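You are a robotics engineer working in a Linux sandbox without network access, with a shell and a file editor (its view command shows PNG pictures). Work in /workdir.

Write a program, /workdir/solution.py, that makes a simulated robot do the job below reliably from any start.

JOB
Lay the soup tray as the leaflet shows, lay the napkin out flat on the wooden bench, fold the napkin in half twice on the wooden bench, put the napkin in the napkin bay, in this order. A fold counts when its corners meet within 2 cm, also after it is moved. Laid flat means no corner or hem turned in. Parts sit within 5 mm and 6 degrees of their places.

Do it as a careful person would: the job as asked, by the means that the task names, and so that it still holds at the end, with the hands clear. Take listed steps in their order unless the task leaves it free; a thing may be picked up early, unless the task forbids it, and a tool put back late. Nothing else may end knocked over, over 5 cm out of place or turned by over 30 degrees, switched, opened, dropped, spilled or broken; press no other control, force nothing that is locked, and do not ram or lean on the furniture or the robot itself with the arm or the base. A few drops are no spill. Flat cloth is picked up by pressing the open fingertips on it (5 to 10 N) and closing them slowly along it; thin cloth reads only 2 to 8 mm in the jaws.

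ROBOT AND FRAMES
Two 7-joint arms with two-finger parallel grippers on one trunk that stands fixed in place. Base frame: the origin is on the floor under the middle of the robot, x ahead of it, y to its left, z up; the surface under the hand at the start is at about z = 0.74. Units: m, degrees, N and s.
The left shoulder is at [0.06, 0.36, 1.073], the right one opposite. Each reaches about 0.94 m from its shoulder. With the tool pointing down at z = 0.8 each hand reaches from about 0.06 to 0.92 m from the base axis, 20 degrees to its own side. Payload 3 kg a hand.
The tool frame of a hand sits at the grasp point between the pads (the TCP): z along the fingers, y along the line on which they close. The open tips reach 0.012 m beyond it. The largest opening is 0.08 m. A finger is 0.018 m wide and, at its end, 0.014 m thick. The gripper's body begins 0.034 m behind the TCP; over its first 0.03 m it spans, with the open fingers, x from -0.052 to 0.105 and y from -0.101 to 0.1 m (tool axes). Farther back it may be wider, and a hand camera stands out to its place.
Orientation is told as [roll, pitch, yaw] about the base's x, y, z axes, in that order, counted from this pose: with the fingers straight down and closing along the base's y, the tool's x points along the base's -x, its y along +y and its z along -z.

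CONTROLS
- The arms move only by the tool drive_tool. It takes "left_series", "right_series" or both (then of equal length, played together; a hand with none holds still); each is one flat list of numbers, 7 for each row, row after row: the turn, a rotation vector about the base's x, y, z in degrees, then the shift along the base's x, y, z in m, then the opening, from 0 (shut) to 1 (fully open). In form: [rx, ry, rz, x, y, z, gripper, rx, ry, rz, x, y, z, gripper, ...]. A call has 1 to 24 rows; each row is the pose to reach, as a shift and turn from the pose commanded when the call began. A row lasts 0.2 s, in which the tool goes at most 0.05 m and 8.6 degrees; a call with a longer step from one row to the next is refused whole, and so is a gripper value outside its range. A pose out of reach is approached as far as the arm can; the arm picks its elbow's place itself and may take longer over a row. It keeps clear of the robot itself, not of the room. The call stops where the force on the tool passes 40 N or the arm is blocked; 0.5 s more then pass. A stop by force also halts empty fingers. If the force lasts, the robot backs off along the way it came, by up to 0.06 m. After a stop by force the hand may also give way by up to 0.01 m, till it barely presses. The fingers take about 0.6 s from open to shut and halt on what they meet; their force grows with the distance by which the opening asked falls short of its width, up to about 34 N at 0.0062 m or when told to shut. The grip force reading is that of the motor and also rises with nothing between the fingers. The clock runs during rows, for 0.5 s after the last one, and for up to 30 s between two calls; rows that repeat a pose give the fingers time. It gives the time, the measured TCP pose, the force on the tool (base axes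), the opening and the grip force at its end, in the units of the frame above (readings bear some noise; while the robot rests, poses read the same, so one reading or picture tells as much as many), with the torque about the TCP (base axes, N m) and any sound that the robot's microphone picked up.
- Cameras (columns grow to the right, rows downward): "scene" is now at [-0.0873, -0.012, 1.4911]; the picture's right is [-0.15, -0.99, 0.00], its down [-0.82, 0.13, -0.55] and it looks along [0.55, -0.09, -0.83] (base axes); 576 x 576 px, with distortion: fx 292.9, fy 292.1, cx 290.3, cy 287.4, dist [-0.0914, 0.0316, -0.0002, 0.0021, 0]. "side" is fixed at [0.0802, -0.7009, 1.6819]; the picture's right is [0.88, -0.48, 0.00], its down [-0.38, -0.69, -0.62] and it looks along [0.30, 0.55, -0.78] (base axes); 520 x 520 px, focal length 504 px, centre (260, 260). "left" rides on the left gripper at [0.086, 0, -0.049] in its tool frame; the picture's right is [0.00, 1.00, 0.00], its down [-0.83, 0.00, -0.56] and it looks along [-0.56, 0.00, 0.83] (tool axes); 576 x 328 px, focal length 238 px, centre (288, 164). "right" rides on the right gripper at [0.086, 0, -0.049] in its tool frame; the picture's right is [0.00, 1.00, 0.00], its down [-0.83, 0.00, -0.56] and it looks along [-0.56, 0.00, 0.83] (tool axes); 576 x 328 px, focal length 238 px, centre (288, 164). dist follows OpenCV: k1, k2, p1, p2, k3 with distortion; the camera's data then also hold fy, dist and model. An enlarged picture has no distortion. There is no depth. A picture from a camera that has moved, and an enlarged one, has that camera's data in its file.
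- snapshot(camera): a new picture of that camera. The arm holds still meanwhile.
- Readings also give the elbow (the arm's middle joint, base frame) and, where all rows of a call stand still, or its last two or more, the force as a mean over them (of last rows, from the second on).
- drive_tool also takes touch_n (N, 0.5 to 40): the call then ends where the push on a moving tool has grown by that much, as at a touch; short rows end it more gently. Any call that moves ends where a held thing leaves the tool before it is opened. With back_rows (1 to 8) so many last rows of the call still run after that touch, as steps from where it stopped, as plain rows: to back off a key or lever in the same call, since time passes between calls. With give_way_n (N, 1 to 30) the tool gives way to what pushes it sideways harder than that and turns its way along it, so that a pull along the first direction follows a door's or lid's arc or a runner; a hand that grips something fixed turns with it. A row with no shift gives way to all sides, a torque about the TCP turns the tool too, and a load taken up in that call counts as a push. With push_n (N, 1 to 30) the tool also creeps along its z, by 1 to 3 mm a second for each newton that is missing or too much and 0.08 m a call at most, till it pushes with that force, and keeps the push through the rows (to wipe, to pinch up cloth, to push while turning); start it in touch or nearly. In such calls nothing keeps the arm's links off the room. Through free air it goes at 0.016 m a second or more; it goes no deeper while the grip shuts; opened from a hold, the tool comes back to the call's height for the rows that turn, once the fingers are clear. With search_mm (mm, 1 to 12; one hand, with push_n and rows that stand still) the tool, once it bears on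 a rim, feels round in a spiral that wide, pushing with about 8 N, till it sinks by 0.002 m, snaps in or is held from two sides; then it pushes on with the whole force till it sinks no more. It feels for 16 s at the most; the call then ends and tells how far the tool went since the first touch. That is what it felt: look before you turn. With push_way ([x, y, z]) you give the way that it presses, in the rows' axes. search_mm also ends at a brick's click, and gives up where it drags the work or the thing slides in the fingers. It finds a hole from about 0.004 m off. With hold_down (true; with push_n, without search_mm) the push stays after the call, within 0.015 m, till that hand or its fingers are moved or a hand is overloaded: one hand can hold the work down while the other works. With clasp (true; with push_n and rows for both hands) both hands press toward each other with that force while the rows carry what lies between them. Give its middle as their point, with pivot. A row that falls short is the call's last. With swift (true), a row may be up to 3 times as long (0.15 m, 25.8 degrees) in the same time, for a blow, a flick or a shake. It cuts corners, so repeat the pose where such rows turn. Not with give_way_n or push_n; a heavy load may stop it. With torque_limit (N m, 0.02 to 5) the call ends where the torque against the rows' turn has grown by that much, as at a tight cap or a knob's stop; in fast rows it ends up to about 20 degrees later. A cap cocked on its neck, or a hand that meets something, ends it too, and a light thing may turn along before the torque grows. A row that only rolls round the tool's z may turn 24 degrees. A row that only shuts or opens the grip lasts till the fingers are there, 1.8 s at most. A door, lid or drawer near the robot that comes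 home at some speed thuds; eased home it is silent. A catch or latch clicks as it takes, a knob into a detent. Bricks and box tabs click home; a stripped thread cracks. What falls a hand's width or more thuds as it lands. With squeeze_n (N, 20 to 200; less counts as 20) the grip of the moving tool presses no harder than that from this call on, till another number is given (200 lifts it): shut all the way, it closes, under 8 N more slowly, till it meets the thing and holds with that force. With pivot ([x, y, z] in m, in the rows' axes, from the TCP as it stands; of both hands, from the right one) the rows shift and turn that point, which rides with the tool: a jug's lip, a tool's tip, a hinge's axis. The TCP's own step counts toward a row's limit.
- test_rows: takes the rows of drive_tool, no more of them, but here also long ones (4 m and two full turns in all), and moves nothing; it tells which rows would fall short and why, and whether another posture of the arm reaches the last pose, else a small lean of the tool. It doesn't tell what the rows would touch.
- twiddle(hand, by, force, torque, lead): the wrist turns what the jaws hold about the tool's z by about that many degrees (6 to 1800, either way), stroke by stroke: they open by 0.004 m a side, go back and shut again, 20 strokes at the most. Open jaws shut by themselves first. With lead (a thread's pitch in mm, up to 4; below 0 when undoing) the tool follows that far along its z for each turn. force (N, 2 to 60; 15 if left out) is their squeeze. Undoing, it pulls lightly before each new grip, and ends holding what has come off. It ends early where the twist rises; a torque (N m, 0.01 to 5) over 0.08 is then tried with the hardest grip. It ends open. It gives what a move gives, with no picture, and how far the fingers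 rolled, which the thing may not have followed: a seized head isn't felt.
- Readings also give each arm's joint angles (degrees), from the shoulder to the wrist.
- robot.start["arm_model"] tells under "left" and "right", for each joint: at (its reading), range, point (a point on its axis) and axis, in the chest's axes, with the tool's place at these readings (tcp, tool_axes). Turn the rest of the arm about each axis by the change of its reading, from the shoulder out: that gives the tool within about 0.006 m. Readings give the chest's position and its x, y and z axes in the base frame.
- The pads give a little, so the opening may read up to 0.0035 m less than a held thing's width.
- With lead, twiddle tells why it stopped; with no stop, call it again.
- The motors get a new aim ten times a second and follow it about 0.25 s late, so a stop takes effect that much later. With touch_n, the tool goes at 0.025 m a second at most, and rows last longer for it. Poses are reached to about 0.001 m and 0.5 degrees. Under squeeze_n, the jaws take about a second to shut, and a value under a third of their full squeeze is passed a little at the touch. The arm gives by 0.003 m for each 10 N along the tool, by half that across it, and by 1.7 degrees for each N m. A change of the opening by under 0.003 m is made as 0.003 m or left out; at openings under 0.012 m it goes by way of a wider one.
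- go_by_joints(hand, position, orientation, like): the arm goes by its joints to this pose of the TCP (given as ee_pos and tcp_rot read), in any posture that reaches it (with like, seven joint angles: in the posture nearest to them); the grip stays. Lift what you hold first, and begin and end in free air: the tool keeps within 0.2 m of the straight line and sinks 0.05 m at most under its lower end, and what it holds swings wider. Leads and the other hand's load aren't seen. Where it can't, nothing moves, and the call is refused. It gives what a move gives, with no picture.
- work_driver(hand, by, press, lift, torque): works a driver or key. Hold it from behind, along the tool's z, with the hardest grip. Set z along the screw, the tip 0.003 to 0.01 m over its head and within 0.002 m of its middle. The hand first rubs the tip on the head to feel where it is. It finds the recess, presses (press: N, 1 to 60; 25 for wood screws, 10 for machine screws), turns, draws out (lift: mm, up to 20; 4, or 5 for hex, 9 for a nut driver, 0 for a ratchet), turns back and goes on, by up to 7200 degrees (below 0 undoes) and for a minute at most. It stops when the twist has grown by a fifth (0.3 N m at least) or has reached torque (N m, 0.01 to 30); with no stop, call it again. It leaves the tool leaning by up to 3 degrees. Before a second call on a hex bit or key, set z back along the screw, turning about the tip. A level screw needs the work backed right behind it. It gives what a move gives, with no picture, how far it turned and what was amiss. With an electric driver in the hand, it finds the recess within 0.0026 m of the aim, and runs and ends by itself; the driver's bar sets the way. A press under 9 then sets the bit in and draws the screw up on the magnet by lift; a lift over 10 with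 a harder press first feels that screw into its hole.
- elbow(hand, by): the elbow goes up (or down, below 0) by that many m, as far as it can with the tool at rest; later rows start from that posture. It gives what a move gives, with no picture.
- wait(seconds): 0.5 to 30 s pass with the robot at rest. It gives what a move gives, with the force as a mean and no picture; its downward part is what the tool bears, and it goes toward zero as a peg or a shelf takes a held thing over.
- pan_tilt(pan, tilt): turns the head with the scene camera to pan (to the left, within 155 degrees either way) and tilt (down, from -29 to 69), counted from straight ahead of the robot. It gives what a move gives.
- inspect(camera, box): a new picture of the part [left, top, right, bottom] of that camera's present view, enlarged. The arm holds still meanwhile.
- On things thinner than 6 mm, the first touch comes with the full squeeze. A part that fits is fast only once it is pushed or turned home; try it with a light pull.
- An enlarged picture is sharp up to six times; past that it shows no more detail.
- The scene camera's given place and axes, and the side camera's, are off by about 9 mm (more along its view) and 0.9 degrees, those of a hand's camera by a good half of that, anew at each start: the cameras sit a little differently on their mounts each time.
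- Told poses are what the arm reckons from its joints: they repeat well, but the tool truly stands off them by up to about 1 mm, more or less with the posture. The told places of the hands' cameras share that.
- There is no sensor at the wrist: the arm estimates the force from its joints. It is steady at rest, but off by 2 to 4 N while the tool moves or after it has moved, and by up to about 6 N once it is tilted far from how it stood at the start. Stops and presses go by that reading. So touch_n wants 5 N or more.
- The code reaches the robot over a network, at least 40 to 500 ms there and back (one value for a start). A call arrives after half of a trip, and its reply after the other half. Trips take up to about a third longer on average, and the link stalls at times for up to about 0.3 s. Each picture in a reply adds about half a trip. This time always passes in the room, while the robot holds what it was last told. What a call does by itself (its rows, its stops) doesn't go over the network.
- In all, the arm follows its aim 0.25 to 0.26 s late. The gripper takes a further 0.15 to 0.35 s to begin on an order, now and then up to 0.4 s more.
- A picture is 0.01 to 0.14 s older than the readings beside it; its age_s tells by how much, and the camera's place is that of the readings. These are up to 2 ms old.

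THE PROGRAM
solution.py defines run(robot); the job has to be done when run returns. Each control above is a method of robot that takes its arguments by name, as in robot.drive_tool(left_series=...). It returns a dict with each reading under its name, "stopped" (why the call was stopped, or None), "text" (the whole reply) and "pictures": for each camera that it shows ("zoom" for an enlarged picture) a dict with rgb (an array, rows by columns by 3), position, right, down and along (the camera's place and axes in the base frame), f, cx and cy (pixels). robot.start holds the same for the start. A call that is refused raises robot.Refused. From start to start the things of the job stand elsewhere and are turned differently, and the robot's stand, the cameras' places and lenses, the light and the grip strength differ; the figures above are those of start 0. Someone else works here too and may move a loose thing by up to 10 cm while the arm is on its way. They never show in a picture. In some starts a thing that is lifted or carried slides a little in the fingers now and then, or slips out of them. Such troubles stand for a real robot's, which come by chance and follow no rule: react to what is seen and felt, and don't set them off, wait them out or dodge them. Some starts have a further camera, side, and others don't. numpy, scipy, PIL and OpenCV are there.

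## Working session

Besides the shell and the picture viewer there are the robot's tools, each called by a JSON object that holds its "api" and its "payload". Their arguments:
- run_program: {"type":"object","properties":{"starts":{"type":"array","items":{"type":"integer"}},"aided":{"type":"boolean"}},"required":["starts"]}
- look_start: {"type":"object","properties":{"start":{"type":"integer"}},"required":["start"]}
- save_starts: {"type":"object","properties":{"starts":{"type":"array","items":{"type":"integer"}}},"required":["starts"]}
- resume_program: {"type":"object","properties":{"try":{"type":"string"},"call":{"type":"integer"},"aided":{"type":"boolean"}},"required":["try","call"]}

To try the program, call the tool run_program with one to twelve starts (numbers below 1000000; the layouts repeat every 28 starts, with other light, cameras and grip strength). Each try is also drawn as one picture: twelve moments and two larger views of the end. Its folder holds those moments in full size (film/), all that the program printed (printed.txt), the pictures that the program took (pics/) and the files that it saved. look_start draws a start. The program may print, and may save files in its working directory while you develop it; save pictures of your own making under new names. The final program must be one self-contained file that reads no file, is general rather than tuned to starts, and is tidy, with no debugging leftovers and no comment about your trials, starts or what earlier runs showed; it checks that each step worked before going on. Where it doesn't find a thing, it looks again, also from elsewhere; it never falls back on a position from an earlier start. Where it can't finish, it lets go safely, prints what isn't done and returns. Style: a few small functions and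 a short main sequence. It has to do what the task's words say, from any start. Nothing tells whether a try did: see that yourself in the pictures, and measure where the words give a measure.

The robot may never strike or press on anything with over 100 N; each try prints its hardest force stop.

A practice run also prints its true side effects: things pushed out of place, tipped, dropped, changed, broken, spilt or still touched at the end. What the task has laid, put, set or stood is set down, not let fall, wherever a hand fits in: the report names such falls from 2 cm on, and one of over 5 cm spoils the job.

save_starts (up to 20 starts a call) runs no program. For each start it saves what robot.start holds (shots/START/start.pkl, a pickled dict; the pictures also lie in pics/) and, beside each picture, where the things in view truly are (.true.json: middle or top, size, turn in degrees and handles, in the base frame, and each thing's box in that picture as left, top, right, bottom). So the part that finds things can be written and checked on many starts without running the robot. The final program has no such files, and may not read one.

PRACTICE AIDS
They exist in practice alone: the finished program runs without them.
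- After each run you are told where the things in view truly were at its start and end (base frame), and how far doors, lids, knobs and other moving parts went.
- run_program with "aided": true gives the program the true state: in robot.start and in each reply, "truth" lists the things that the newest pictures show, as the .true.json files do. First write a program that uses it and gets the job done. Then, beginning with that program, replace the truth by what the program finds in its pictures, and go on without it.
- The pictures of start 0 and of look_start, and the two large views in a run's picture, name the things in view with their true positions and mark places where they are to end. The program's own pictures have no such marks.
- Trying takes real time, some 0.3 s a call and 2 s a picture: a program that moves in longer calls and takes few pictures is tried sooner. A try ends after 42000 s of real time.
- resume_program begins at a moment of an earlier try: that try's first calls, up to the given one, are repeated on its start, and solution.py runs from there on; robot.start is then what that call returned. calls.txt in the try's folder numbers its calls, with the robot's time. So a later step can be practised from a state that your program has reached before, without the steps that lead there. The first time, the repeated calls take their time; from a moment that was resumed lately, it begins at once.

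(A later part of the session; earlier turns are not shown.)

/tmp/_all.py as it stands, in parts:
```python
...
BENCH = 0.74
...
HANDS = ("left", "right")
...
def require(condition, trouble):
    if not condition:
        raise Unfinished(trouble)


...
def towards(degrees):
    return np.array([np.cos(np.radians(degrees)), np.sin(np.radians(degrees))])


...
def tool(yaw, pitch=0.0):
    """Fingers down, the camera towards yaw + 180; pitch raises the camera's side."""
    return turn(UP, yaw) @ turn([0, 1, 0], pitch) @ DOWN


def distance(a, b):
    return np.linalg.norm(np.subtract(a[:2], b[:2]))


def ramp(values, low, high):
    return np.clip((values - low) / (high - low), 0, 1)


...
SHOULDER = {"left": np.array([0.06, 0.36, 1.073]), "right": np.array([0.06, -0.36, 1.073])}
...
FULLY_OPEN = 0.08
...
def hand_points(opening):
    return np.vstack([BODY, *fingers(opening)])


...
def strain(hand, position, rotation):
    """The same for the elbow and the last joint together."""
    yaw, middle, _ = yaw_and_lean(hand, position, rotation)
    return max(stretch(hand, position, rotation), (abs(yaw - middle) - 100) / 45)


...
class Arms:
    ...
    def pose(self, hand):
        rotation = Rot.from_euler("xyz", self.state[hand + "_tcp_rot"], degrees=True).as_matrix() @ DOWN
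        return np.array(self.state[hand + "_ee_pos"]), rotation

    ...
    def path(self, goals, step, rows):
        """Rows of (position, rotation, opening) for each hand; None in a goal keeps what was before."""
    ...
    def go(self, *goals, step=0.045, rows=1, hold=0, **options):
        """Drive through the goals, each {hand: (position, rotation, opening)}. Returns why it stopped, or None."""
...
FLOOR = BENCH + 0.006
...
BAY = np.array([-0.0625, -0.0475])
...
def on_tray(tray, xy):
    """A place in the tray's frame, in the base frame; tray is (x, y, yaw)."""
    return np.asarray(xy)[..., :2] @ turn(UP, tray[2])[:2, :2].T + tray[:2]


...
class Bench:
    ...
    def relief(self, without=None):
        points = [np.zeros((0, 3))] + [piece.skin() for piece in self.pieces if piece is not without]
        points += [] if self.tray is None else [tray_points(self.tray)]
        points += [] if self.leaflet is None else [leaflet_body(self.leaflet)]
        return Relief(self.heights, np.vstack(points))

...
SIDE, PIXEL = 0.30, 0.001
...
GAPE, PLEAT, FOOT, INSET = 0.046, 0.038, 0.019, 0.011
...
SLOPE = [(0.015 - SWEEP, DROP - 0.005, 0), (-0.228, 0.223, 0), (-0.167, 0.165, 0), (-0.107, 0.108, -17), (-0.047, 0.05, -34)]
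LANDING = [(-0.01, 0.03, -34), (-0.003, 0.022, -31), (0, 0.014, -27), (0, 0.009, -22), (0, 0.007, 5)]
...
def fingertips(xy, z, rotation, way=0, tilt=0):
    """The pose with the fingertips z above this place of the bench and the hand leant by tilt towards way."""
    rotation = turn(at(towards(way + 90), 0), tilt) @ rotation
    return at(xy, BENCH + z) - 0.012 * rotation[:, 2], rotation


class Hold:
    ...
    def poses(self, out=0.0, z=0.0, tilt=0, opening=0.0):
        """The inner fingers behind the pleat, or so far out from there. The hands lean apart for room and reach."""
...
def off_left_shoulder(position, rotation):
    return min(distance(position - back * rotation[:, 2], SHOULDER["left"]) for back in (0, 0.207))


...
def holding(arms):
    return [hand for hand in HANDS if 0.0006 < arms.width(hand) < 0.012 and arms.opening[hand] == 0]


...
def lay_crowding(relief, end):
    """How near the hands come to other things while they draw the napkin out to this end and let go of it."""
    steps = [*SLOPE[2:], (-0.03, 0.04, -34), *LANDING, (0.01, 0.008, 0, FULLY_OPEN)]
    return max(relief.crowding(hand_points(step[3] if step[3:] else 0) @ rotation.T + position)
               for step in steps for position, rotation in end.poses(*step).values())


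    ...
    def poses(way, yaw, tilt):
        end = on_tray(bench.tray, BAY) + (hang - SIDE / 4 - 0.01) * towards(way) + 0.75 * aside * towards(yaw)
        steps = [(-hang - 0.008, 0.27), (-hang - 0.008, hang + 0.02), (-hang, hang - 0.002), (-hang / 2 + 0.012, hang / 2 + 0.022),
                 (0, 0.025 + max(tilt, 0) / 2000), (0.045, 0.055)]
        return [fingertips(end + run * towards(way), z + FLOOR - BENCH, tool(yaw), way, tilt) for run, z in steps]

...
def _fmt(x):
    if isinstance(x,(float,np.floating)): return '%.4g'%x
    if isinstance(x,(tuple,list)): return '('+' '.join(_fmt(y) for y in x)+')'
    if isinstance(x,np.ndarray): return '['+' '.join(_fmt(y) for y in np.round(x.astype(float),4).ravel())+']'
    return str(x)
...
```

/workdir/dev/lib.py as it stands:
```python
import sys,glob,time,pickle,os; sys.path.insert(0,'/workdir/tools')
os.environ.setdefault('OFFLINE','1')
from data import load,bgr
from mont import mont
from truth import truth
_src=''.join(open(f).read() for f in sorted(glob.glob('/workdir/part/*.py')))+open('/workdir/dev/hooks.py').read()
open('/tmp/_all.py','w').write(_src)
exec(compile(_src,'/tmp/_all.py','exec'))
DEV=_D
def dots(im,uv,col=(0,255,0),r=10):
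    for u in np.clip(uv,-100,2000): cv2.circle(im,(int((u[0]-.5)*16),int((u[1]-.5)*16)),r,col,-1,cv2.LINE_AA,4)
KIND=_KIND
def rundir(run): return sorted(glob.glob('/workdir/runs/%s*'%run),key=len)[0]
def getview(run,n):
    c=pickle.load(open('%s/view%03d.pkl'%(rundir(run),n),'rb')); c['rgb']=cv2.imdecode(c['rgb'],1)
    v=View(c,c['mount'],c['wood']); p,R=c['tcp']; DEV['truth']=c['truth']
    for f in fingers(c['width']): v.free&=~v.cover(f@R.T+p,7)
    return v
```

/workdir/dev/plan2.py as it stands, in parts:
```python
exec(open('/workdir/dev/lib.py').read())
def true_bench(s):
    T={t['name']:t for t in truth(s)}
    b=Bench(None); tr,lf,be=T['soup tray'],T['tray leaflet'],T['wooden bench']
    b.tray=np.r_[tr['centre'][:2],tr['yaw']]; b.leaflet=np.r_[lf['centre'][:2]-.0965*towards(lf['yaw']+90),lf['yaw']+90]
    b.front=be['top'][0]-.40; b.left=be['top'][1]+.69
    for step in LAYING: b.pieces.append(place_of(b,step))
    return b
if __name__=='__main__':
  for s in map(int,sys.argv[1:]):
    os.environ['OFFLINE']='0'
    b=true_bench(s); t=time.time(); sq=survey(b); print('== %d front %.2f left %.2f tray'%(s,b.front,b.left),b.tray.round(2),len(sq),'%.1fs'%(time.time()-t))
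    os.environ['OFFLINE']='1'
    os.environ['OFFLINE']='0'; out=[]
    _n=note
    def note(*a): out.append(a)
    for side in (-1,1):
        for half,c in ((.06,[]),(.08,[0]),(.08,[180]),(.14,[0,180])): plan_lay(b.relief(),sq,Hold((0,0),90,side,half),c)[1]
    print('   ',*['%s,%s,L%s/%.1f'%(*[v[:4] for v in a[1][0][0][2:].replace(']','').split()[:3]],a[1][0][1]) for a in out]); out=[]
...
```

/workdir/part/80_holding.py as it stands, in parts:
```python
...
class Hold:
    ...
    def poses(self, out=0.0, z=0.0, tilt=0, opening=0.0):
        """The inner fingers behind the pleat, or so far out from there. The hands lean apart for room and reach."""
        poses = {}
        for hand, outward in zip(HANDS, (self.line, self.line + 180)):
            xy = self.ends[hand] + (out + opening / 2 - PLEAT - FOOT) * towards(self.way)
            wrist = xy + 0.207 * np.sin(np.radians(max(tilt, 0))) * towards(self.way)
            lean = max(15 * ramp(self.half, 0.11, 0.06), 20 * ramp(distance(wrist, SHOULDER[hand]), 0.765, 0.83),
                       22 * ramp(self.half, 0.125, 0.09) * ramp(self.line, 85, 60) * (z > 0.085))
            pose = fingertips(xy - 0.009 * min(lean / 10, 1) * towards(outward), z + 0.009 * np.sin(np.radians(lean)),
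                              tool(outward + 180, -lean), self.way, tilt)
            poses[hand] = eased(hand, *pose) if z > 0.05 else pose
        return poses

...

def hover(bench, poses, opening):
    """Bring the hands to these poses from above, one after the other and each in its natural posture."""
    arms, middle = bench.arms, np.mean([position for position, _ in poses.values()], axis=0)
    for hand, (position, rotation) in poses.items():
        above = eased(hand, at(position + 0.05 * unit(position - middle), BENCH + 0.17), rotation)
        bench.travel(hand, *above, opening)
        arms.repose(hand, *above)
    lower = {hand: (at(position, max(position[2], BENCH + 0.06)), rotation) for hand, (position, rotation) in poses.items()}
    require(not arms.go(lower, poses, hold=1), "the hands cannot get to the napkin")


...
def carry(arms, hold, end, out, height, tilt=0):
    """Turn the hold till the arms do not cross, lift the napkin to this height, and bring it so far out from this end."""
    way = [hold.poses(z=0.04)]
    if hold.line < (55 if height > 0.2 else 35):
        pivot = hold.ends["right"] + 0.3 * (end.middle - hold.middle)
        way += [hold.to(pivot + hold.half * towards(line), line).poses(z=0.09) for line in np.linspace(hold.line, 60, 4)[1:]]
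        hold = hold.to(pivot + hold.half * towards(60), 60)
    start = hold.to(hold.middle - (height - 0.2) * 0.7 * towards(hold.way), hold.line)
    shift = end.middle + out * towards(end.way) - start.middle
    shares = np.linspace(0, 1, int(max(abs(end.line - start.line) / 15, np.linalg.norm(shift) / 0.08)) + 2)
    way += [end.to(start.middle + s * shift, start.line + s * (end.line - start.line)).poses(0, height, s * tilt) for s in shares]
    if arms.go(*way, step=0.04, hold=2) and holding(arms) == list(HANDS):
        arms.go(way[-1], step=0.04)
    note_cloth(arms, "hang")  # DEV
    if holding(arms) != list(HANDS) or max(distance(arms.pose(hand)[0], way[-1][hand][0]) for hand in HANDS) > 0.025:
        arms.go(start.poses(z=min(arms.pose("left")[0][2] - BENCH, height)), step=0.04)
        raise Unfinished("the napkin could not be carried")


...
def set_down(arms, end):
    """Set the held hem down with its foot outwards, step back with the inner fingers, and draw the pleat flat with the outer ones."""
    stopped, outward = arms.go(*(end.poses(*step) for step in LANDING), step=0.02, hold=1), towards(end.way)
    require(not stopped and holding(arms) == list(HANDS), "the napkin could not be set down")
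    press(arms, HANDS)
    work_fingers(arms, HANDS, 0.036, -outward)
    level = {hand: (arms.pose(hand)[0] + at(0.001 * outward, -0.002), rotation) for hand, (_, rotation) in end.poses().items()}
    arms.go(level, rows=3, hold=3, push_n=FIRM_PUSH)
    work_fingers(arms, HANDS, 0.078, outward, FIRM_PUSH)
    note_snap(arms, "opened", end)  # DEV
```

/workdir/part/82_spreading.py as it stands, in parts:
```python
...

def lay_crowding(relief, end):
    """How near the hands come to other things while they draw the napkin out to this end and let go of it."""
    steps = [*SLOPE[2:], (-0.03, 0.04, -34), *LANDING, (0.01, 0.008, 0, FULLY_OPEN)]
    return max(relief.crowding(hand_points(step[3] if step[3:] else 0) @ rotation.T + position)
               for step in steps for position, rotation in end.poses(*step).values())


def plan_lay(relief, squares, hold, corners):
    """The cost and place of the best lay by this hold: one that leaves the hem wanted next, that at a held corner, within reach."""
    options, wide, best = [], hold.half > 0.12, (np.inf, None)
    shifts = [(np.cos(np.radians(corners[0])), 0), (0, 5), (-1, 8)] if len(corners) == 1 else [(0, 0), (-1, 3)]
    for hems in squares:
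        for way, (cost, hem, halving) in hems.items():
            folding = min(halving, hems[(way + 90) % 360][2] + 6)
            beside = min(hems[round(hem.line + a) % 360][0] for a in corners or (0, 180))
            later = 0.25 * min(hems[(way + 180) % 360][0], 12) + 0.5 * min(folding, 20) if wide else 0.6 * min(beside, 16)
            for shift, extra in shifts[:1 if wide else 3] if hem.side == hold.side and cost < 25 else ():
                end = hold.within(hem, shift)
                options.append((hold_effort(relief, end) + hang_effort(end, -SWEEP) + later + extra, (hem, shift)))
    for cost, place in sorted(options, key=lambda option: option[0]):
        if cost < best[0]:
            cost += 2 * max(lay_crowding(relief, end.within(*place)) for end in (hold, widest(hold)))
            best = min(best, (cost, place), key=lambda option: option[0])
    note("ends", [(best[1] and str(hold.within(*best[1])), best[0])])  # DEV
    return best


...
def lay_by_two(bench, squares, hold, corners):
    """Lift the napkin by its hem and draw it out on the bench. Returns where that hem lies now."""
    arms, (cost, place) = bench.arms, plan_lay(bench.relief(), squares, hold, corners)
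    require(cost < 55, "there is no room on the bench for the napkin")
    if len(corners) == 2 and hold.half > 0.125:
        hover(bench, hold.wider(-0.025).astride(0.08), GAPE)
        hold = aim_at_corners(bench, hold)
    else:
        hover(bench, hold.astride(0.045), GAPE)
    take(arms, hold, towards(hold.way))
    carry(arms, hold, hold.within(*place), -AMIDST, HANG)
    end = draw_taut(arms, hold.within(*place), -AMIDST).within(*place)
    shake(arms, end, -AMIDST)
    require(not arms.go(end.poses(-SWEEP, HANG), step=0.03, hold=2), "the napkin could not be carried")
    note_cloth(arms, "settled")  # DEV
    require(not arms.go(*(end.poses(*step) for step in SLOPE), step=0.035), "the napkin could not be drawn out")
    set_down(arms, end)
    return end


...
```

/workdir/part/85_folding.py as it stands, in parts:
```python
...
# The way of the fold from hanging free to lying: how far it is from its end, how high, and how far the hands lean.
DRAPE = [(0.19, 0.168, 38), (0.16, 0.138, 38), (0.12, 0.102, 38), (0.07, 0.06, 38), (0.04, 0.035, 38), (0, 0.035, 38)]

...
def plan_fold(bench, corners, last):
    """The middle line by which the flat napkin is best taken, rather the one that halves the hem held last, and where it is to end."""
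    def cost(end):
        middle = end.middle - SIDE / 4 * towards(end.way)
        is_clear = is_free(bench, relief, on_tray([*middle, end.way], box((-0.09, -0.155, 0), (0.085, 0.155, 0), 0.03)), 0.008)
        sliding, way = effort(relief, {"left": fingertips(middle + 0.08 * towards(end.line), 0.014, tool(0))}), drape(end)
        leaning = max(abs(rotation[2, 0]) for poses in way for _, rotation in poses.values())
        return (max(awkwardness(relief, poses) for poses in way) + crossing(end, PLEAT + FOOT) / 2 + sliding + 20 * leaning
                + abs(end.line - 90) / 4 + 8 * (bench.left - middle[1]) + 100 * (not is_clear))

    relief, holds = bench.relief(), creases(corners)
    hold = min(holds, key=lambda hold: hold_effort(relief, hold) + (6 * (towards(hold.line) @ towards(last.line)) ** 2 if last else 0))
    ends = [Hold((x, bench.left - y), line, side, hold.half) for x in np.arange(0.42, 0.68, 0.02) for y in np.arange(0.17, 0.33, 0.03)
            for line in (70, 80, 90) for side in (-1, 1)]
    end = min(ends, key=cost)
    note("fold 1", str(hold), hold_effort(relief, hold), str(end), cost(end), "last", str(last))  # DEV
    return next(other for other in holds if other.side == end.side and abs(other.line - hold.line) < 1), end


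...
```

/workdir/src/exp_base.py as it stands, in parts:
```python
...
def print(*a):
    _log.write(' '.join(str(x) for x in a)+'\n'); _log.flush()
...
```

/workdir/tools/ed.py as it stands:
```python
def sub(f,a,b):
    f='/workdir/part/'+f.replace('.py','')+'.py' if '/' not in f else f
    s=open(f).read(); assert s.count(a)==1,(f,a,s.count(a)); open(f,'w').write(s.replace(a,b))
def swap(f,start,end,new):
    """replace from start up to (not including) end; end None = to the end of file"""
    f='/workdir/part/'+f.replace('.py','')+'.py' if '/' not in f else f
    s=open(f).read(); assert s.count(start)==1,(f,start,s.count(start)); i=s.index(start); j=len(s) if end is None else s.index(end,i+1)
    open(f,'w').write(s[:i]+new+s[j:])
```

```bash
cd /workdir && python - <<'E'
import sys; sys.path.insert(0,'/workdir/tools')
from ed import *
sub('85_folding',"DRAPE = [(0.19, 0.168, 38), (0.16, 0.138, 38), (0.12, 0.102, 38), (0.07, 0.06, 38), (0.04, 0.035, 38), (0, 0.035, 38)]",
"DRAPE = [(0.215, 0.165, 38), (0.195, 0.137, 38), (0.15, 0.124, 38), (0.11, 0.095, 38), (0.07, 0.06, 38), (0.04, 0.035, 38), (0, 0.035, 38)]")
sub('85_folding',"for x in np.arange(0.42, 0.68, 0.02)","for x in np.arange(0.51, 0.68, 0.02)")
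sub('80_holding',"""            wrist = xy + 0.207 * np.sin(np.radians(max(tilt, 0))) * towards(self.way)
            lean = max(15 * ramp(self.half, 0.11, 0.06), 20 * ramp(distance(wrist, SHOULDER[hand]), 0.765, 0.83),
""","""            reach = max(distance(xy + 0.207 * np.sin(np.radians(a)) * towards(self.way), SHOULDER[hand]) for a in (tilt, max(tilt, 0)))
            lean = max(15 * ramp(self.half, 0.11, 0.06), 20 * ramp(reach, 0.765, 0.83),
""")
sub('80_holding',"""    if holding(arms) != list(HANDS) or max(distance(arms.pose(hand)[0], way[-1][hand][0]) for hand in HANDS) > 0.025:
""","""    if not has_brought(arms, way[-1], 0.025):
""")
sub('80_holding',"""def hover(bench, poses, opening):""","""def has_brought(arms, poses, within):
    \"\"\"Whether both hands are this near to their poses and still hold the cloth.\"\"\"
    return holding(arms) == list(HANDS) and all(np.linalg.norm(arms.pose(hand)[0] - poses[hand][0]) < within for hand in HANDS)


def hover(bench, poses, opening):""")
sub('80_holding',"""    stopped, outward = arms.go(*(end.poses(*step) for step in LANDING), step=0.02, hold=1), towards(end.way)
    require(not stopped and holding(arms) == list(HANDS), "the napkin could not be set down")
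""","""    outward = towards(end.way)
    arms.go(*(end.poses(*step) for step in LANDING), step=0.02, hold=1)
    require(has_brought(arms, end.poses(*LANDING[-1]), 0.01), "the napkin could not be set down")
""")
sub('82_spreading',"""    require(not arms.go(*(end.poses(*step) for step in SLOPE), step=0.035), "the napkin could not be drawn out")
""","""    arms.go(*(end.poses(*step) for step in SLOPE), step=0.035)
    require(has_brought(arms, end.poses(*SLOPE[-1]), 0.025), "the napkin could not be drawn out")
""")
swap('82_spreading',"def lay_crowding","def plan_lay",'''def lay_crowding(relief, end):
    """How near the hands come to other things, and the left wrist to its shoulder, while they lay the napkin at this end."""
    steps = [*SLOPE[2:], (-0.03, 0.04, -34), *LANDING, (0.01, 0.008, 0, FULLY_OPEN)]
    crowding = max(relief.crowding(hand_points(step[3] if step[3:] else 0) @ rotation.T + position)
                   for step in steps for position, rotation in end.poses(*step).values())
    return crowding + 60 * max(0.345 - off_left_shoulder(*end.poses(*SLOPE[-1])["left"]), 0)


''')
E
cat dev/t48.py; python dev/t48.py 092 089 083 | cut -c1-260
```

```text
"""corner spread through fold 2 and the transfer"""
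import sys,re,glob,numpy as np
for r in sys.argv[1:]:
  for d in sorted(glob.glob('/workdir/runs/%s_start*'%r),key=lambda d:int(d.split('start')[-1])):
    out=None
    for l in open(d+'/log.txt').read().splitlines():
        m=re.search(r' K (\[.*\])',l); K=m and np.array(eval(m[1]))
        if l.startswith('STAGE 2'): out=[]
        if out is None: continue
        if l.startswith('bay'): out.append(re.sub(r'\.\d+','',l.split(')')[0][4:]+')'))
        if m and l.startswith(('STAGE','  face','  over bay','  in bay','  open',' sheet')):
            D=np.linalg.norm(K[:,None]-K,axis=2); i,j=np.unravel_index(D.argmax(),D.shape)
            tag=l.split()[0][:4]; s='%s %d'%(tag,D.max())
            if tag in('over','in','open'): s+=str(abs(K[i]-K[j])).replace(' ','_').replace('__','_').replace('[_','[')
            if tag=='shee' and out and out[-1].startswith('shee'): out[-1]=s
            else: out.append(s)
        if l.startswith(('STAGE 3','TROUBLE')): print(d.split('/')[-1].replace('_start',':'),' '.join(out)); out=None
092:24 STAG 7 shee 12 face 12 (458 548 40) over 17[4_15_7] in 12[1_10_7] open 8[2_8_3] shee 8 STAG 8
092:24 STAG 8 shee 12 face 18 (458 548 40) over 18[3_18_0] in 22[4_22_4] open 22[10_17_10] shee 28 STAG 28
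092:26 STAG 18 shee 17 face 21 (547 637 40) over 22[20_9_2] in 23[21_9_5] open 22[18_13_1] shee 18 STAG 18
092:26 STAG 89
092:34 STAG 18 shee 18 face 20 (443 353 40) over 31[6_16_26] in 29[3_22_19] open 21[8_17_11] shee 11 STAG 11
092:38 STAG 58 shee 28 face 20 (551 641 40) over 19[16_11_4] in 20[15_13_4] open 20[14_14_5] shee 24 STAG 24
092:45 STAG 9 shee 8 face 12 (443 353 40) over 15[1_0_15] in 15[1_0_15] open 9[9_4_1] shee 11 STAG 11
092:49 STAG 70 shee 73 face 79 (190 280 26) over 79[2_49_62] in 81[12_56_58] open 72[42_49_33] shee 72 STAG 72
092:49 STAG 9 shee 13 face 17 (190 280 26) over 25[24_6_5] in 27[25_9_7] open 17[12_12_2] shee 15 STAG 15
089:26 STAG 8 shee 10 face 45 (547 637 40) over 48[48_5_5] in 49[48_4_10] open 105[103_10_18] shee 98 STAG 98
089:26 STAG 13 shee 19 face 22 (547 637 40) over 29[27_8_9] in 25[23_6_9] open 29[24_13_12] shee 28 STAG 28
089:34 STAG 17 shee 16 face 15 (444 354 40) over 25[6_13_21] in 29[17_19_15] open 15[13_7_4] shee 19 STAG 19
089:49 STAG 9 shee 10 face 13 (190 280 26) over 19[18_8_1] in 17[15_9_0] open 19[12_7_13] shee 27 STAG 27
089:49 STAG 24 shee 26 face 15 (190 280 26) over 25[24_7_3] in 32[27_18_4] open 30[20_21_10] shee 35 STAG 35
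083:0 STAG 30 shee 29 face 31 (432 342 40) over 29[18_2_23] in 29[19_2_23] open 21[16_7_13] shee 11 STAG 11
083:0 STAG 36 shee 35 face 37 (433 343 40) over 39[29_17_21] in 42[29_9_30] open 35[17_8_30] shee 27 STAG 27
083:1 STAG 9 shee 8 face 14 (451 361 40) over 21[0_11_19] in 26[3_11_24] open 8[4_7_1] shee 8 STAG 8
083:3 STAG 14 shee 24 face 19 (453 363 40) over 19[7_5_18] in 19[7_4_18] open 26[0_14_23] shee 11 STAG 11
083:3 STAG 44 shee 29 face 47 (453 363 40) over 50[16_9_47] in 59[26_7_53] open 33[17_9_28] shee 18 STAG 18
083:3 STAG 26 shee 27 face 36 (453 363 40) over 44[24_2_38] in 45[25_3_38] open 29[22_4_19] shee 22 STAG 22
083:7 STAG 23 shee 23 face 24 (444 354 40) over 50[22_36_28] in 27[11_3_25] open 18[14_9_8] shee 22 STAG 22
083:12 STAG 16 shee 28 face 18 (274 184 33) over 15[6_8_12] in 15[6_8_12] open 16[1_14_9] shee 16 STAG 16
083:15 STAG 11 shee 16 face 14 (449 359 40) over 13[9_0_10] in 14[9_1_11] open 13[1_5_12] shee 6 STAG 6
083:15 STAG 9 shee 14 face 15 (449 359 40) over 52[31_27_33] in 32[9_14_28] open 10[5_6_7] shee 9 STAG 9
083:20 STAG 10 shee 8 face 12 (270 180 40) over 33[12_17_26] in 20[4_7_19] open 11[5_3_10] shee 6 STAG 6
083:20 STAG 23 shee 30 face 32 (270 180 40) over 27[9_7_25] in 27[8_7_25] open 13[8_1_11] shee 16 STAG 16
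083:20 STAG 86
083:20 STAG 15 shee 24 face 19 (270 180 40) over 60[21_40_40] in 35[5_25_25] open 19[5_12_15] shee 16 STAG 16
083:21 STAG 23 shee 21 face 24 (190 280 26) over 24[20_3_14] in 25[21_2_14] open 40[40_6_0] shee 33 STAG 33
083:22 STAG 24 shee 22 face 20 (196 286 26) over 32[24_12_18] in 30[16_21_15] open 20[1_20_0] shee 16 STAG 16
```

```bash
cd /workdir && cat dev/t43.py; python dev/t43.py 3 092 089
```

```text
exec(open('/workdir/dev/lib.py').read())
import re,glob,pickle
tag=sys.argv[1]; ims=[]
for r in sys.argv[2:]:
  for d in sorted(glob.glob('/workdir/runs/%s_start*'%r)):
    L=open(d+'/log.txt').read().splitlines(); z=None
    for l in L:
        m=re.match(r'  zoom (\d+)',l)
        if m: z=int(m[1])
        m=re.match(r'STAGE %s t=\S+ NAP open \S+ top (\S+) d \[(.*?)\]'%tag,l)
        if m and z:
            p=pickle.load(open(d+'/view%03d.pkl'%z,'rb')); im=cv2.imdecode(p['rgb'],1)
            K=np.array(eval(l.split(' K ')[1]))/1000
            for i,k in enumerate(K):
                q=k-p['position']; u=p['cx']+p['f']*(q@p['right'])/(q@p['along']); v=p['cy']+p['f']*(q@p['down'])/(q@p['along'])
                cv2.circle(im,(int(u),int(v)),5,[(255,0,0),(0,255,0),(255,255,0),(0,255,255)][i],2)
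            im=cv2.resize(im,(300,300)); cv2.putText(im,'%s %d %s'%(d.split('/')[-1].replace('_start',':'),max(eval(m[2])),m[1]),(4,18),0,.6,(255,255,255),2); ims.append(im); z=None
ims=ims[:24]
while len(ims)%6: ims.append(np.zeros_like(ims[0]))
cv2.imwrite('/workdir/view/a.png',np.vstack([np.hstack(ims[i:i+6]) for i in range(0,len(ims),6)]))
```

View /workdir/view/a.png

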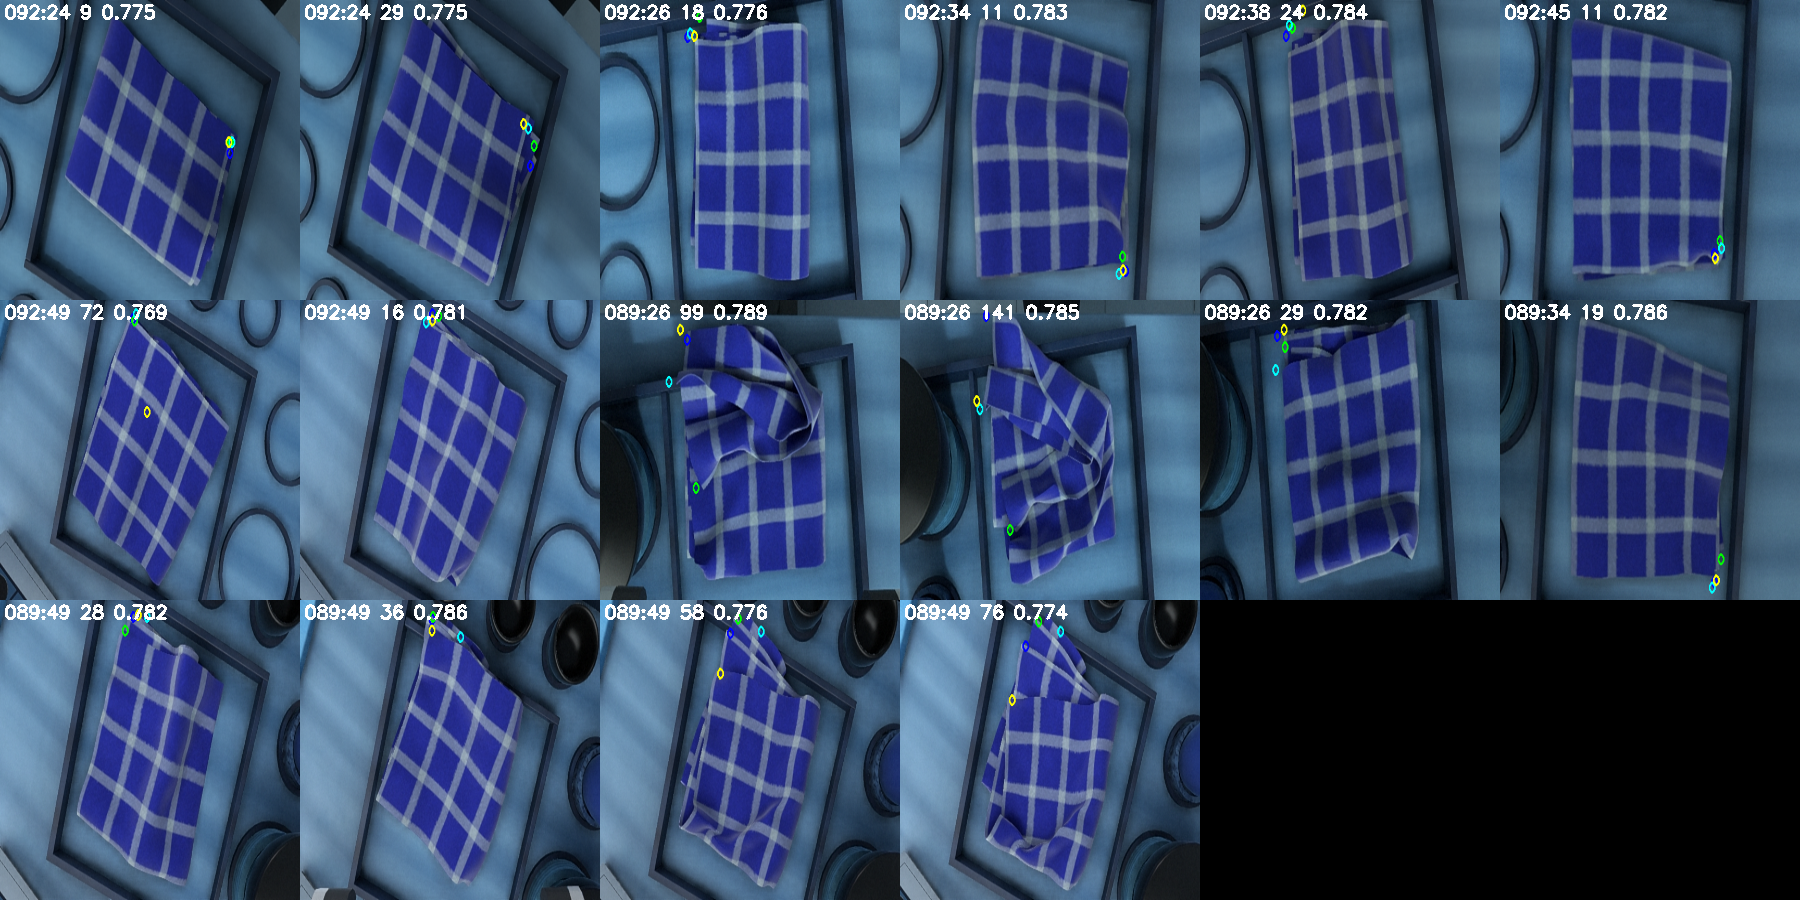

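```bash
cd /workdir && cat dev/plan3.py; cat dev/lib.py | head -30; sed -n 1,60p part/50_bench.py; grep -n "BAY" part/*.py | head -3
```

```text
import sys; A=sys.argv[1:]; sys.argv=sys.argv[:1]
exec(open('/workdir/dev/plan2.py').read())
for s in map(int,A):
    os.environ['OFFLINE']='0'; b=true_bench(s); sq=survey(b); out=[]; t=time.time()
    for side in (-1,1):
        e=plan_lay(b.relief(),sq,Hold((0,0),90,side,.14),[0,180])[1]; c=e.middle-SIDE/2*towards(e.way)
        C=c+SIDE/2**.5*towards(e.way-45+np.arange(0,360,90)).T
        _n=note
        def note(*a): out.append(a)
        plan_fold(b,C,e); note=_n
        print(s,'lay',e,_fmt(out[-1][1:]),end=' | ')
    print('%.1fs'%(time.time()-t))
import sys,glob,time,pickle,os; sys.path.insert(0,'/workdir/tools')
os.environ.setdefault('OFFLINE','1')
from data import load,bgr
from mont import mont
from truth import truth
_src=''.join(open(f).read() for f in sorted(glob.glob('/workdir/part/*.py')))+open('/workdir/dev/hooks.py').read()
open('/tmp/_all.py','w').write(_src)
exec(compile(_src,'/tmp/_all.py','exec'))
DEV=_D
def dots(im,uv,col=(0,255,0),r=10):
    for u in np.clip(uv,-100,2000): cv2.circle(im,(int((u[0]-.5)*16),int((u[1]-.5)*16)),r,col,-1,cv2.LINE_AA,4)
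KIND=_KIND
def rundir(run): return sorted(glob.glob('/workdir/runs/%s*'%run),key=len)[0]
def getview(run,n):
    c=pickle.load(open('%s/view%03d.pkl'%(rundir(run),n),'rb')); c['rgb']=cv2.imdecode(c['rgb'],1)
    v=View(c,c['mount'],c['wood']); p,R=c['tcp']; DEV['truth']=c['truth']
    for f in fingers(c['width']): v.free&=~v.cover(f@R.T+p,7)
    return v


# ---------------------------------------------------------------- the bench and what stands on it

CELL, CORNER, CELLS = 0.002, np.array([-0.1, -1.0]), (650, 950)
MARGINS = (0.004, 0.007, 0.011, 0.018)
COUNTS = {"lid": 1, "bowl": 1, "tumbler": 1, "stand": 1, "coaster": 1, "shaker": 1, "dish": 3}
WARE, REST = (0.48, -0.47), {"left": np.array([0.42, 0.56, 1.02]), "right": np.array([0.42, -0.56, 1.02])}


def cells(points):
    index = np.clip(np.rint((np.asarray(points)[..., :2] - CORNER) / CELL).astype(int), 0, np.subtract(CELLS, 1))
    return index[..., 0], index[..., 1]


def disc(radius):
    reach = int(radius / CELL + 0.5)
    return np.uint8(np.hypot(*np.mgrid[-reach:reach + 1, -reach:reach + 1]) <= radius / CELL + 0.3)


def tray_points(tray):
    tops = [box((x0, y0, height), (x1, y1, height), 0.003) for x0, y0, x1, y1, height in WALLS]
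    points = np.vstack([*tops, box((-0.16, -0.145, 0), (0.16, 0.145, 0), 0.005), TRAY_EDGES[:, [0, 1, 4]]])
    return np.c_[on_tray(tray, points), FLOOR + points[:, 2]]


def leaflet_body(leaflet):
    """The leaflet's sloping face and the prop behind it."""
    across, up, _ = box((-0.21, 0, 0), (0.21, 0.4, 0), 0.005).T
    points = leaflet_points(leaflet[None], across, up)[0]
    return np.c_[points[:, :2], np.minimum(points[:, 2], BENCH + 0.267)]


def moved_with(piece, before, after):
    """The piece after the tray under it has gone from one pose to the other."""
    return piece.within(at(before, 0), turn(UP, before[2])).moved(at(after, 0), turn(UP, after[2]))


class Relief:
    """The height of what stands on the bench, cell by cell, grown sideways by each of the margins."""

    def __init__(self, ground_heights, points):
        heights = ground_heights.copy()
        np.maximum.at(heights, cells(points), points[:, 2])
        self.grown = np.array([cv2.dilate(heights, disc(margin)) for margin in MARGINS])

    def rise(self, points):
        """For each margin, how far the points would have to rise to be clear."""
        return (self.grown[(slice(None), *cells(points))] - points[:, 2]).max(1)

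    def crowding(self, points):
        return np.dot(self.rise(points) > -0.001, (20, 3, 1, 0.3))


class Bench:
    """Where everything was last seen, and the moves that keep clear of it. held is the piece in the right tool's frame."""

    def __init__(self, arms):
        self.arms, self.tray, self.leaflet, self.held, self.front, self.left = arms, None, None, None, None, None
        self.pieces, self.vacated = [], []
part/30_tray.py:12:BAY = np.array([-0.0625, -0.0475])
part/60_laying.py:68:    for spot in [*bench.vacated, at(on_tray(bench.tray, BAY), FLOOR)]:
part/85_folding.py:130:        end = on_tray(bench.tray, BAY) + (hang - SIDE / 4 - 0.01) * towards(way) + 0.75 * aside * towards(yaw)
```

```bash
cd /workdir && cat > dev/plan4.py <<'E'
import sys; A=sys.argv[1:]; sys.argv=sys.argv[:1]
exec(open('/workdir/dev/plan2.py').read())
os.environ['OFFLINE']='0'
def opts(bench,hang,aside):
    def poses(way, yaw, tilt):
        end = on_tray(bench.tray, BAY) + (hang - SIDE / 4 - 0.01) * towards(way) + 0.75 * aside * towards(yaw)
        steps = [(-hang - 0.008, 0.27), (-hang - 0.008, hang + 0.02), (-hang, hang - 0.002), (-hang / 2 + 0.012, hang / 2 + 0.022),
                 (0, 0.025 + max(tilt, 0) / 2000), (0.045, 0.055)]
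        return [fingertips(end + run * towards(way), z + FLOOR - BENCH, tool(yaw), way, tilt) for run, z in steps]
    relief=bench.relief(); out=[]
    for k in range(4):
        way=bench.tray[2]+90*k; row=[]
        for tilt in (40,33,26,18,10,0):
            w=poses(way,way-90,tilt); st=max(strain('left',*p) for p in w[1:]); cr=max(relief.crowding(hand_points(GAPE)@r.T+p) for p,r in w[2:])
            row.append((cr+1.5*st**2+40*max(st-.9,0)+(40-tilt)/8,tilt,st,cr))
        c=min(row); out.append('%3d:%4.1f t%2d s%.1f c%.0f'%(way%360,*c))
    return ' '.join(out)
for s in map(int,A):
    b=true_bench(s)
    print(s,_fmt(on_tray(b.tray,BAY).round(2)),'+',opts(b,.13,.03),'| -',opts(b,.13,-.03))
E
python dev/plan4.py $(seq 0 27)
```

```text
0 [0.5 -0.07] + 179:63.4 t26 s1.7 c24 269: 1.9 t26 s0.3 c0 359: 3.0 t18 s0.4 c0  89: 0.0 t40 s0.0 c0 | - 179:61.7 t40 s1.7 c24 269: 2.4 t26 s0.7 c0 359: 2.3 t26 s0.4 c0  89: 0.0 t40 s0.0 c0
1 [0.5 -0.1] + 182:58.7 t40 s1.7 c24 272: 2.8 t26 s0.8 c0   2: 3.3 t18 s0.6 c0  92: 0.0 t40 s0.0 c0 | - 182:56.1 t40 s1.6 c24 272: 3.7 t18 s0.8 c0   2: 2.6 t26 s0.6 c0  92: 0.0 t40 s0.0 c0
2 [0.41 -0.07] + 270:24.5 t40 s0.4 c24   0: 1.8 t26 s0.0 c0  90: 0.0 t40 s0.0 c0 180:31.6 t40 s1.6 c0 | - 270:25.0 t40 s0.7 c24   0: 1.8 t26 s0.0 c0  90: 0.0 t40 s0.0 c0 180:28.8 t40 s1.5 c0
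3 [0.44 -0.01] + 273:24.3 t40 s0.0 c24   3: 1.8 t26 s0.0 c0  93: 0.0 t40 s0.0 c0 183:35.8 t40 s1.7 c0 | - 273:24.4 t40 s0.3 c24   3: 1.8 t26 s0.0 c0  93: 0.0 t40 s0.0 c0 183:32.6 t40 s1.6 c0
4 [0.36 -0.01] + 270:24.3 t40 s0.0 c24   0: 1.8 t26 s0.0 c0  90: 0.0 t40 s0.0 c0 180:31.4 t40 s1.6 c0 | - 270:24.3 t40 s0.0 c24   0: 1.8 t26 s0.0 c0  90: 0.5 t40 s0.6 c0 180:28.2 t40 s1.5 c0
5 [0.38 -0.03] + 265:24.3 t40 s0.0 c24 355: 1.8 t26 s0.0 c0  85: 0.0 t40 s0.0 c0 175:37.4 t40 s1.7 c0 | - 265:24.3 t40 s0.0 c24 355: 1.8 t26 s0.0 c0  85: 0.0 t40 s0.0 c0 175:33.8 t40 s1.6 c0
6 [0.41 -0.01] + 263:24.3 t40 s0.0 c24 353: 1.8 t26 s0.0 c0  83: 0.0 t40 s0.0 c0 173:36.6 t40 s1.7 c0 | - 263:24.3 t40 s0.0 c24 353: 1.8 t26 s0.0 c0  83: 0.0 t40 s0.0 c0 173:38.6 t26 s1.7 c0
7 [0.5 -0.19] + 174:62.4 t40 s1.7 c24 264: 4.9 t10 s0.9 c0 354: 6.1 t 0 s0.9 c0  84: 0.0 t40 s0.0 c0 | - 174:59.8 t40 s1.7 c24 264: 6.1 t 0 s0.9 c0 354: 5.3 t 0 s0.4 c0  84: 0.0 t40 s0.0 c0
8 [0.53 -0.06] + 193:52.0 t40 s1.5 c24 283: 3.1 t18 s0.5 c0  13: 2.5 t26 s0.7 c0 103: 0.0 t40 s0.0 c0 | - 193:49.8 t40 s1.5 c24 283: 3.7 t18 s0.8 c0  13: 1.4 t33 s0.6 c0 103: 0.0 t40 s0.0 c0
9 [0.4 -0.07] + 263:24.3 t40 s0.1 c24 353: 1.8 t26 s0.0 c0  83: 0.0 t40 s0.0 c0 173:38.6 t40 s1.8 c0 | - 263:24.6 t40 s0.5 c24 353: 1.8 t26 s0.0 c0  83: 0.0 t40 s0.0 c0 173:35.3 t40 s1.7 c0
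10 [0.37 -0] + 281:24.3 t40 s0.0 c24  11: 1.8 t26 s0.0 c0 101: 0.2 t40 s0.3 c0 191:21.3 t40 s1.4 c0 | - 281:24.3 t40 s0.0 c24  11: 1.8 t26 s0.0 c0 101: 0.9 t40 s0.8 c0 191:19.0 t40 s1.3 c0
11 [0.38 0.12] + 285:24.3 t40 s0.0 c24  15: 1.8 t26 s0.0 c0 105: 4.5 t10 s0.7 c0 195:29.3 t40 s1.5 c0 | - 285:24.3 t40 s0.0 c24  15: 1.8 t26 s0.0 c0 105: 8.0 t 0 s0.9 c0 195:25.6 t40 s1.5 c0
12 [0.37 -0.13] +   5:24.4 t40 s0.3 c24  95: 1.8 t26 s0.1 c0 185:20.0 t40 s1.3 c0 275: 1.7 t33 s0.7 c0 | -   5:24.3 t40 s0.0 c24  95: 1.8 t26 s0.2 c0 185:25.0 t26 s1.4 c1 275: 2.2 t26 s0.6 c0
13 [0.51 -0.08] +  87:24.3 t40 s0.0 c24 177:40.5 t26 s1.8 c0 267: 2.0 t33 s0.9 c0 357: 3.7 t18 s0.7 c0 | -  87:24.3 t40 s0.0 c24 177:40.4 t18 s1.7 c0 267: 3.2 t18 s0.5 c0 357: 3.2 t18 s0.3 c0
14 [0.45 -0.09] + 261:24.9 t40 s0.7 c24 351: 2.4 t26 s0.6 c0  81: 0.0 t40 s0.0 c0 171:36.9 t40 s1.7 c0 | - 261:26.0 t33 s0.7 c24 351: 1.9 t26 s0.3 c0  81: 0.0 t40 s0.0 c0 171:38.9 t26 s1.7 c0
15 [0.5 0.03] + 180:63.1 t33 s1.7 c24 270: 1.8 t26 s0.0 c0   0: 3.8 t10 s0.0 c0  90: 0.0 t40 s0.0 c0 | - 180:61.6 t40 s1.7 c24 270: 1.8 t26 s0.0 c0   0: 4.0 t10 s0.0 c0  90: 0.0 t40 s0.0 c0
16 [0.44 -0.02] + 271:24.3 t40 s0.0 c24   1: 1.8 t26 s0.0 c0  91: 0.0 t40 s0.0 c0 181:36.9 t40 s1.7 c0 | - 271:24.4 t40 s0.3 c24   1: 1.8 t26 s0.0 c0  91: 0.0 t40 s0.0 c0 181:33.5 t40 s1.6 c0
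17 [0.37 0.05] + 264:24.3 t40 s0.0 c24 354: 1.8 t26 s0.0 c0  84: 0.0 t40 s0.0 c0 174:36.0 t40 s1.7 c0 | - 264:24.3 t40 s0.0 c24 354: 1.8 t26 s0.0 c0  84: 0.3 t40 s0.5 c0 174:38.4 t26 s1.7 c0
18 [0.49 0.01] + 181:61.3 t40 s1.7 c24 271: 1.8 t26 s0.0 c0   1: 4.0 t10 s0.0 c0  91: 0.0 t40 s0.0 c0 | - 181:63.3 t26 s1.7 c24 271: 1.8 t26 s0.0 c0   1: 3.0 t18 s0.0 c0  91: 0.0 t40 s0.0 c0
19 [0.45 -0.1] + 264:25.4 t40 s0.8 c24 354: 2.2 t26 s0.6 c0  84: 0.0 t40 s0.0 c0 174:39.4 t40 s1.8 c0 | - 264:26.3 t33 s0.9 c24 354: 1.8 t26 s0.2 c0  84: 0.0 t40 s0.0 c0 174:36.3 t40 s1.7 c0
20 [0.35 -0.03] + 270:24.3 t40 s0.0 c24   0: 1.8 t26 s0.0 c0  90: 0.0 t40 s0.0 c0 180:28.8 t40 s1.5 c0 | - 270:24.3 t40 s0.0 c24   0: 1.8 t26 s0.0 c0  90: 0.3 t40 s0.4 c0 180:25.9 t40 s1.5 c0
21 [0.5 -0.11] + 100:24.3 t40 s0.0 c24 190:31.3 t26 s1.5 c0 280: 3.5 t18 s0.7 c0  10: 3.8 t10 s0.2 c0 | - 100:24.3 t40 s0.0 c24 190:29.1 t26 s1.5 c0 280: 4.3 t10 s0.6 c0  10: 2.3 t26 s0.4 c0
22 [0.54 -0.14] + 107:24.3 t40 s0.1 c24 197:24.3 t26 s1.4 c0 287: 5.7 t 0 s0.7 c0  17: 5.2 t10 s0.9 c0 | - 107:24.4 t40 s0.2 c24 197:22.6 t26 s1.4 c0 287: 9.4 t 0 s1.0 c0  17: 3.3 t18 s0.6 c0
23 [0.54 -0.21] + 105:24.3 t40 s0.1 c24 195:23.1 t26 s1.4 c0 285:28.3 t 0 s1.4 c0  15:20.7 t 0 s1.2 c0 | - 105:24.4 t40 s0.2 c24 195:21.6 t26 s1.3 c0 285:40.3 t 0 s1.7 c0  15: 8.0 t10 s1.0 c0
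24 [0.38 -0.08] + 278:25.0 t40 s0.7 c24   8: 1.8 t26 s0.0 c0  98: 0.0 t40 s0.1 c0 188:20.2 t40 s1.3 c0 | - 278:25.6 t33 s0.5 c24   8: 1.8 t26 s0.0 c0  98: 0.0 t40 s0.1 c0 188:18.2 t40 s1.3 c0
25 [0.56 -0.15] +  95:24.3 t40 s0.0 c24 185:37.2 t26 s1.7 c0 275: 5.6 t 0 s0.6 c0   5: 7.0 t 0 s0.9 c0 | -  95:24.3 t40 s0.0 c24 185:34.9 t26 s1.6 c0 275:12.5 t 0 s1.0 c0   5: 4.8 t10 s0.9 c0
26 [0.37 0.02] + 277:24.3 t40 s0.0 c24   7: 1.8 t26 s0.0 c0  97: 0.2 t40 s0.4 c0 187:26.7 t40 s1.5 c0 | - 277:24.3 t40 s0.0 c24   7: 1.8 t26 s0.0 c0  97: 2.0 t33 s0.9 c0 187:23.8 t40 s1.4 c0
27 [0.36 -0.09] + 271:24.6 t40 s0.5 c24   1: 1.8 t26 s0.0 c0  91: 0.0 t40 s0.0 c0 181:25.1 t40 s1.4 c0 | - 271:25.1 t40 s0.7 c24   1: 1.8 t26 s0.0 c0  91: 0.0 t40 s0.0 c0 181:22.7 t40 s1.4 c0
```

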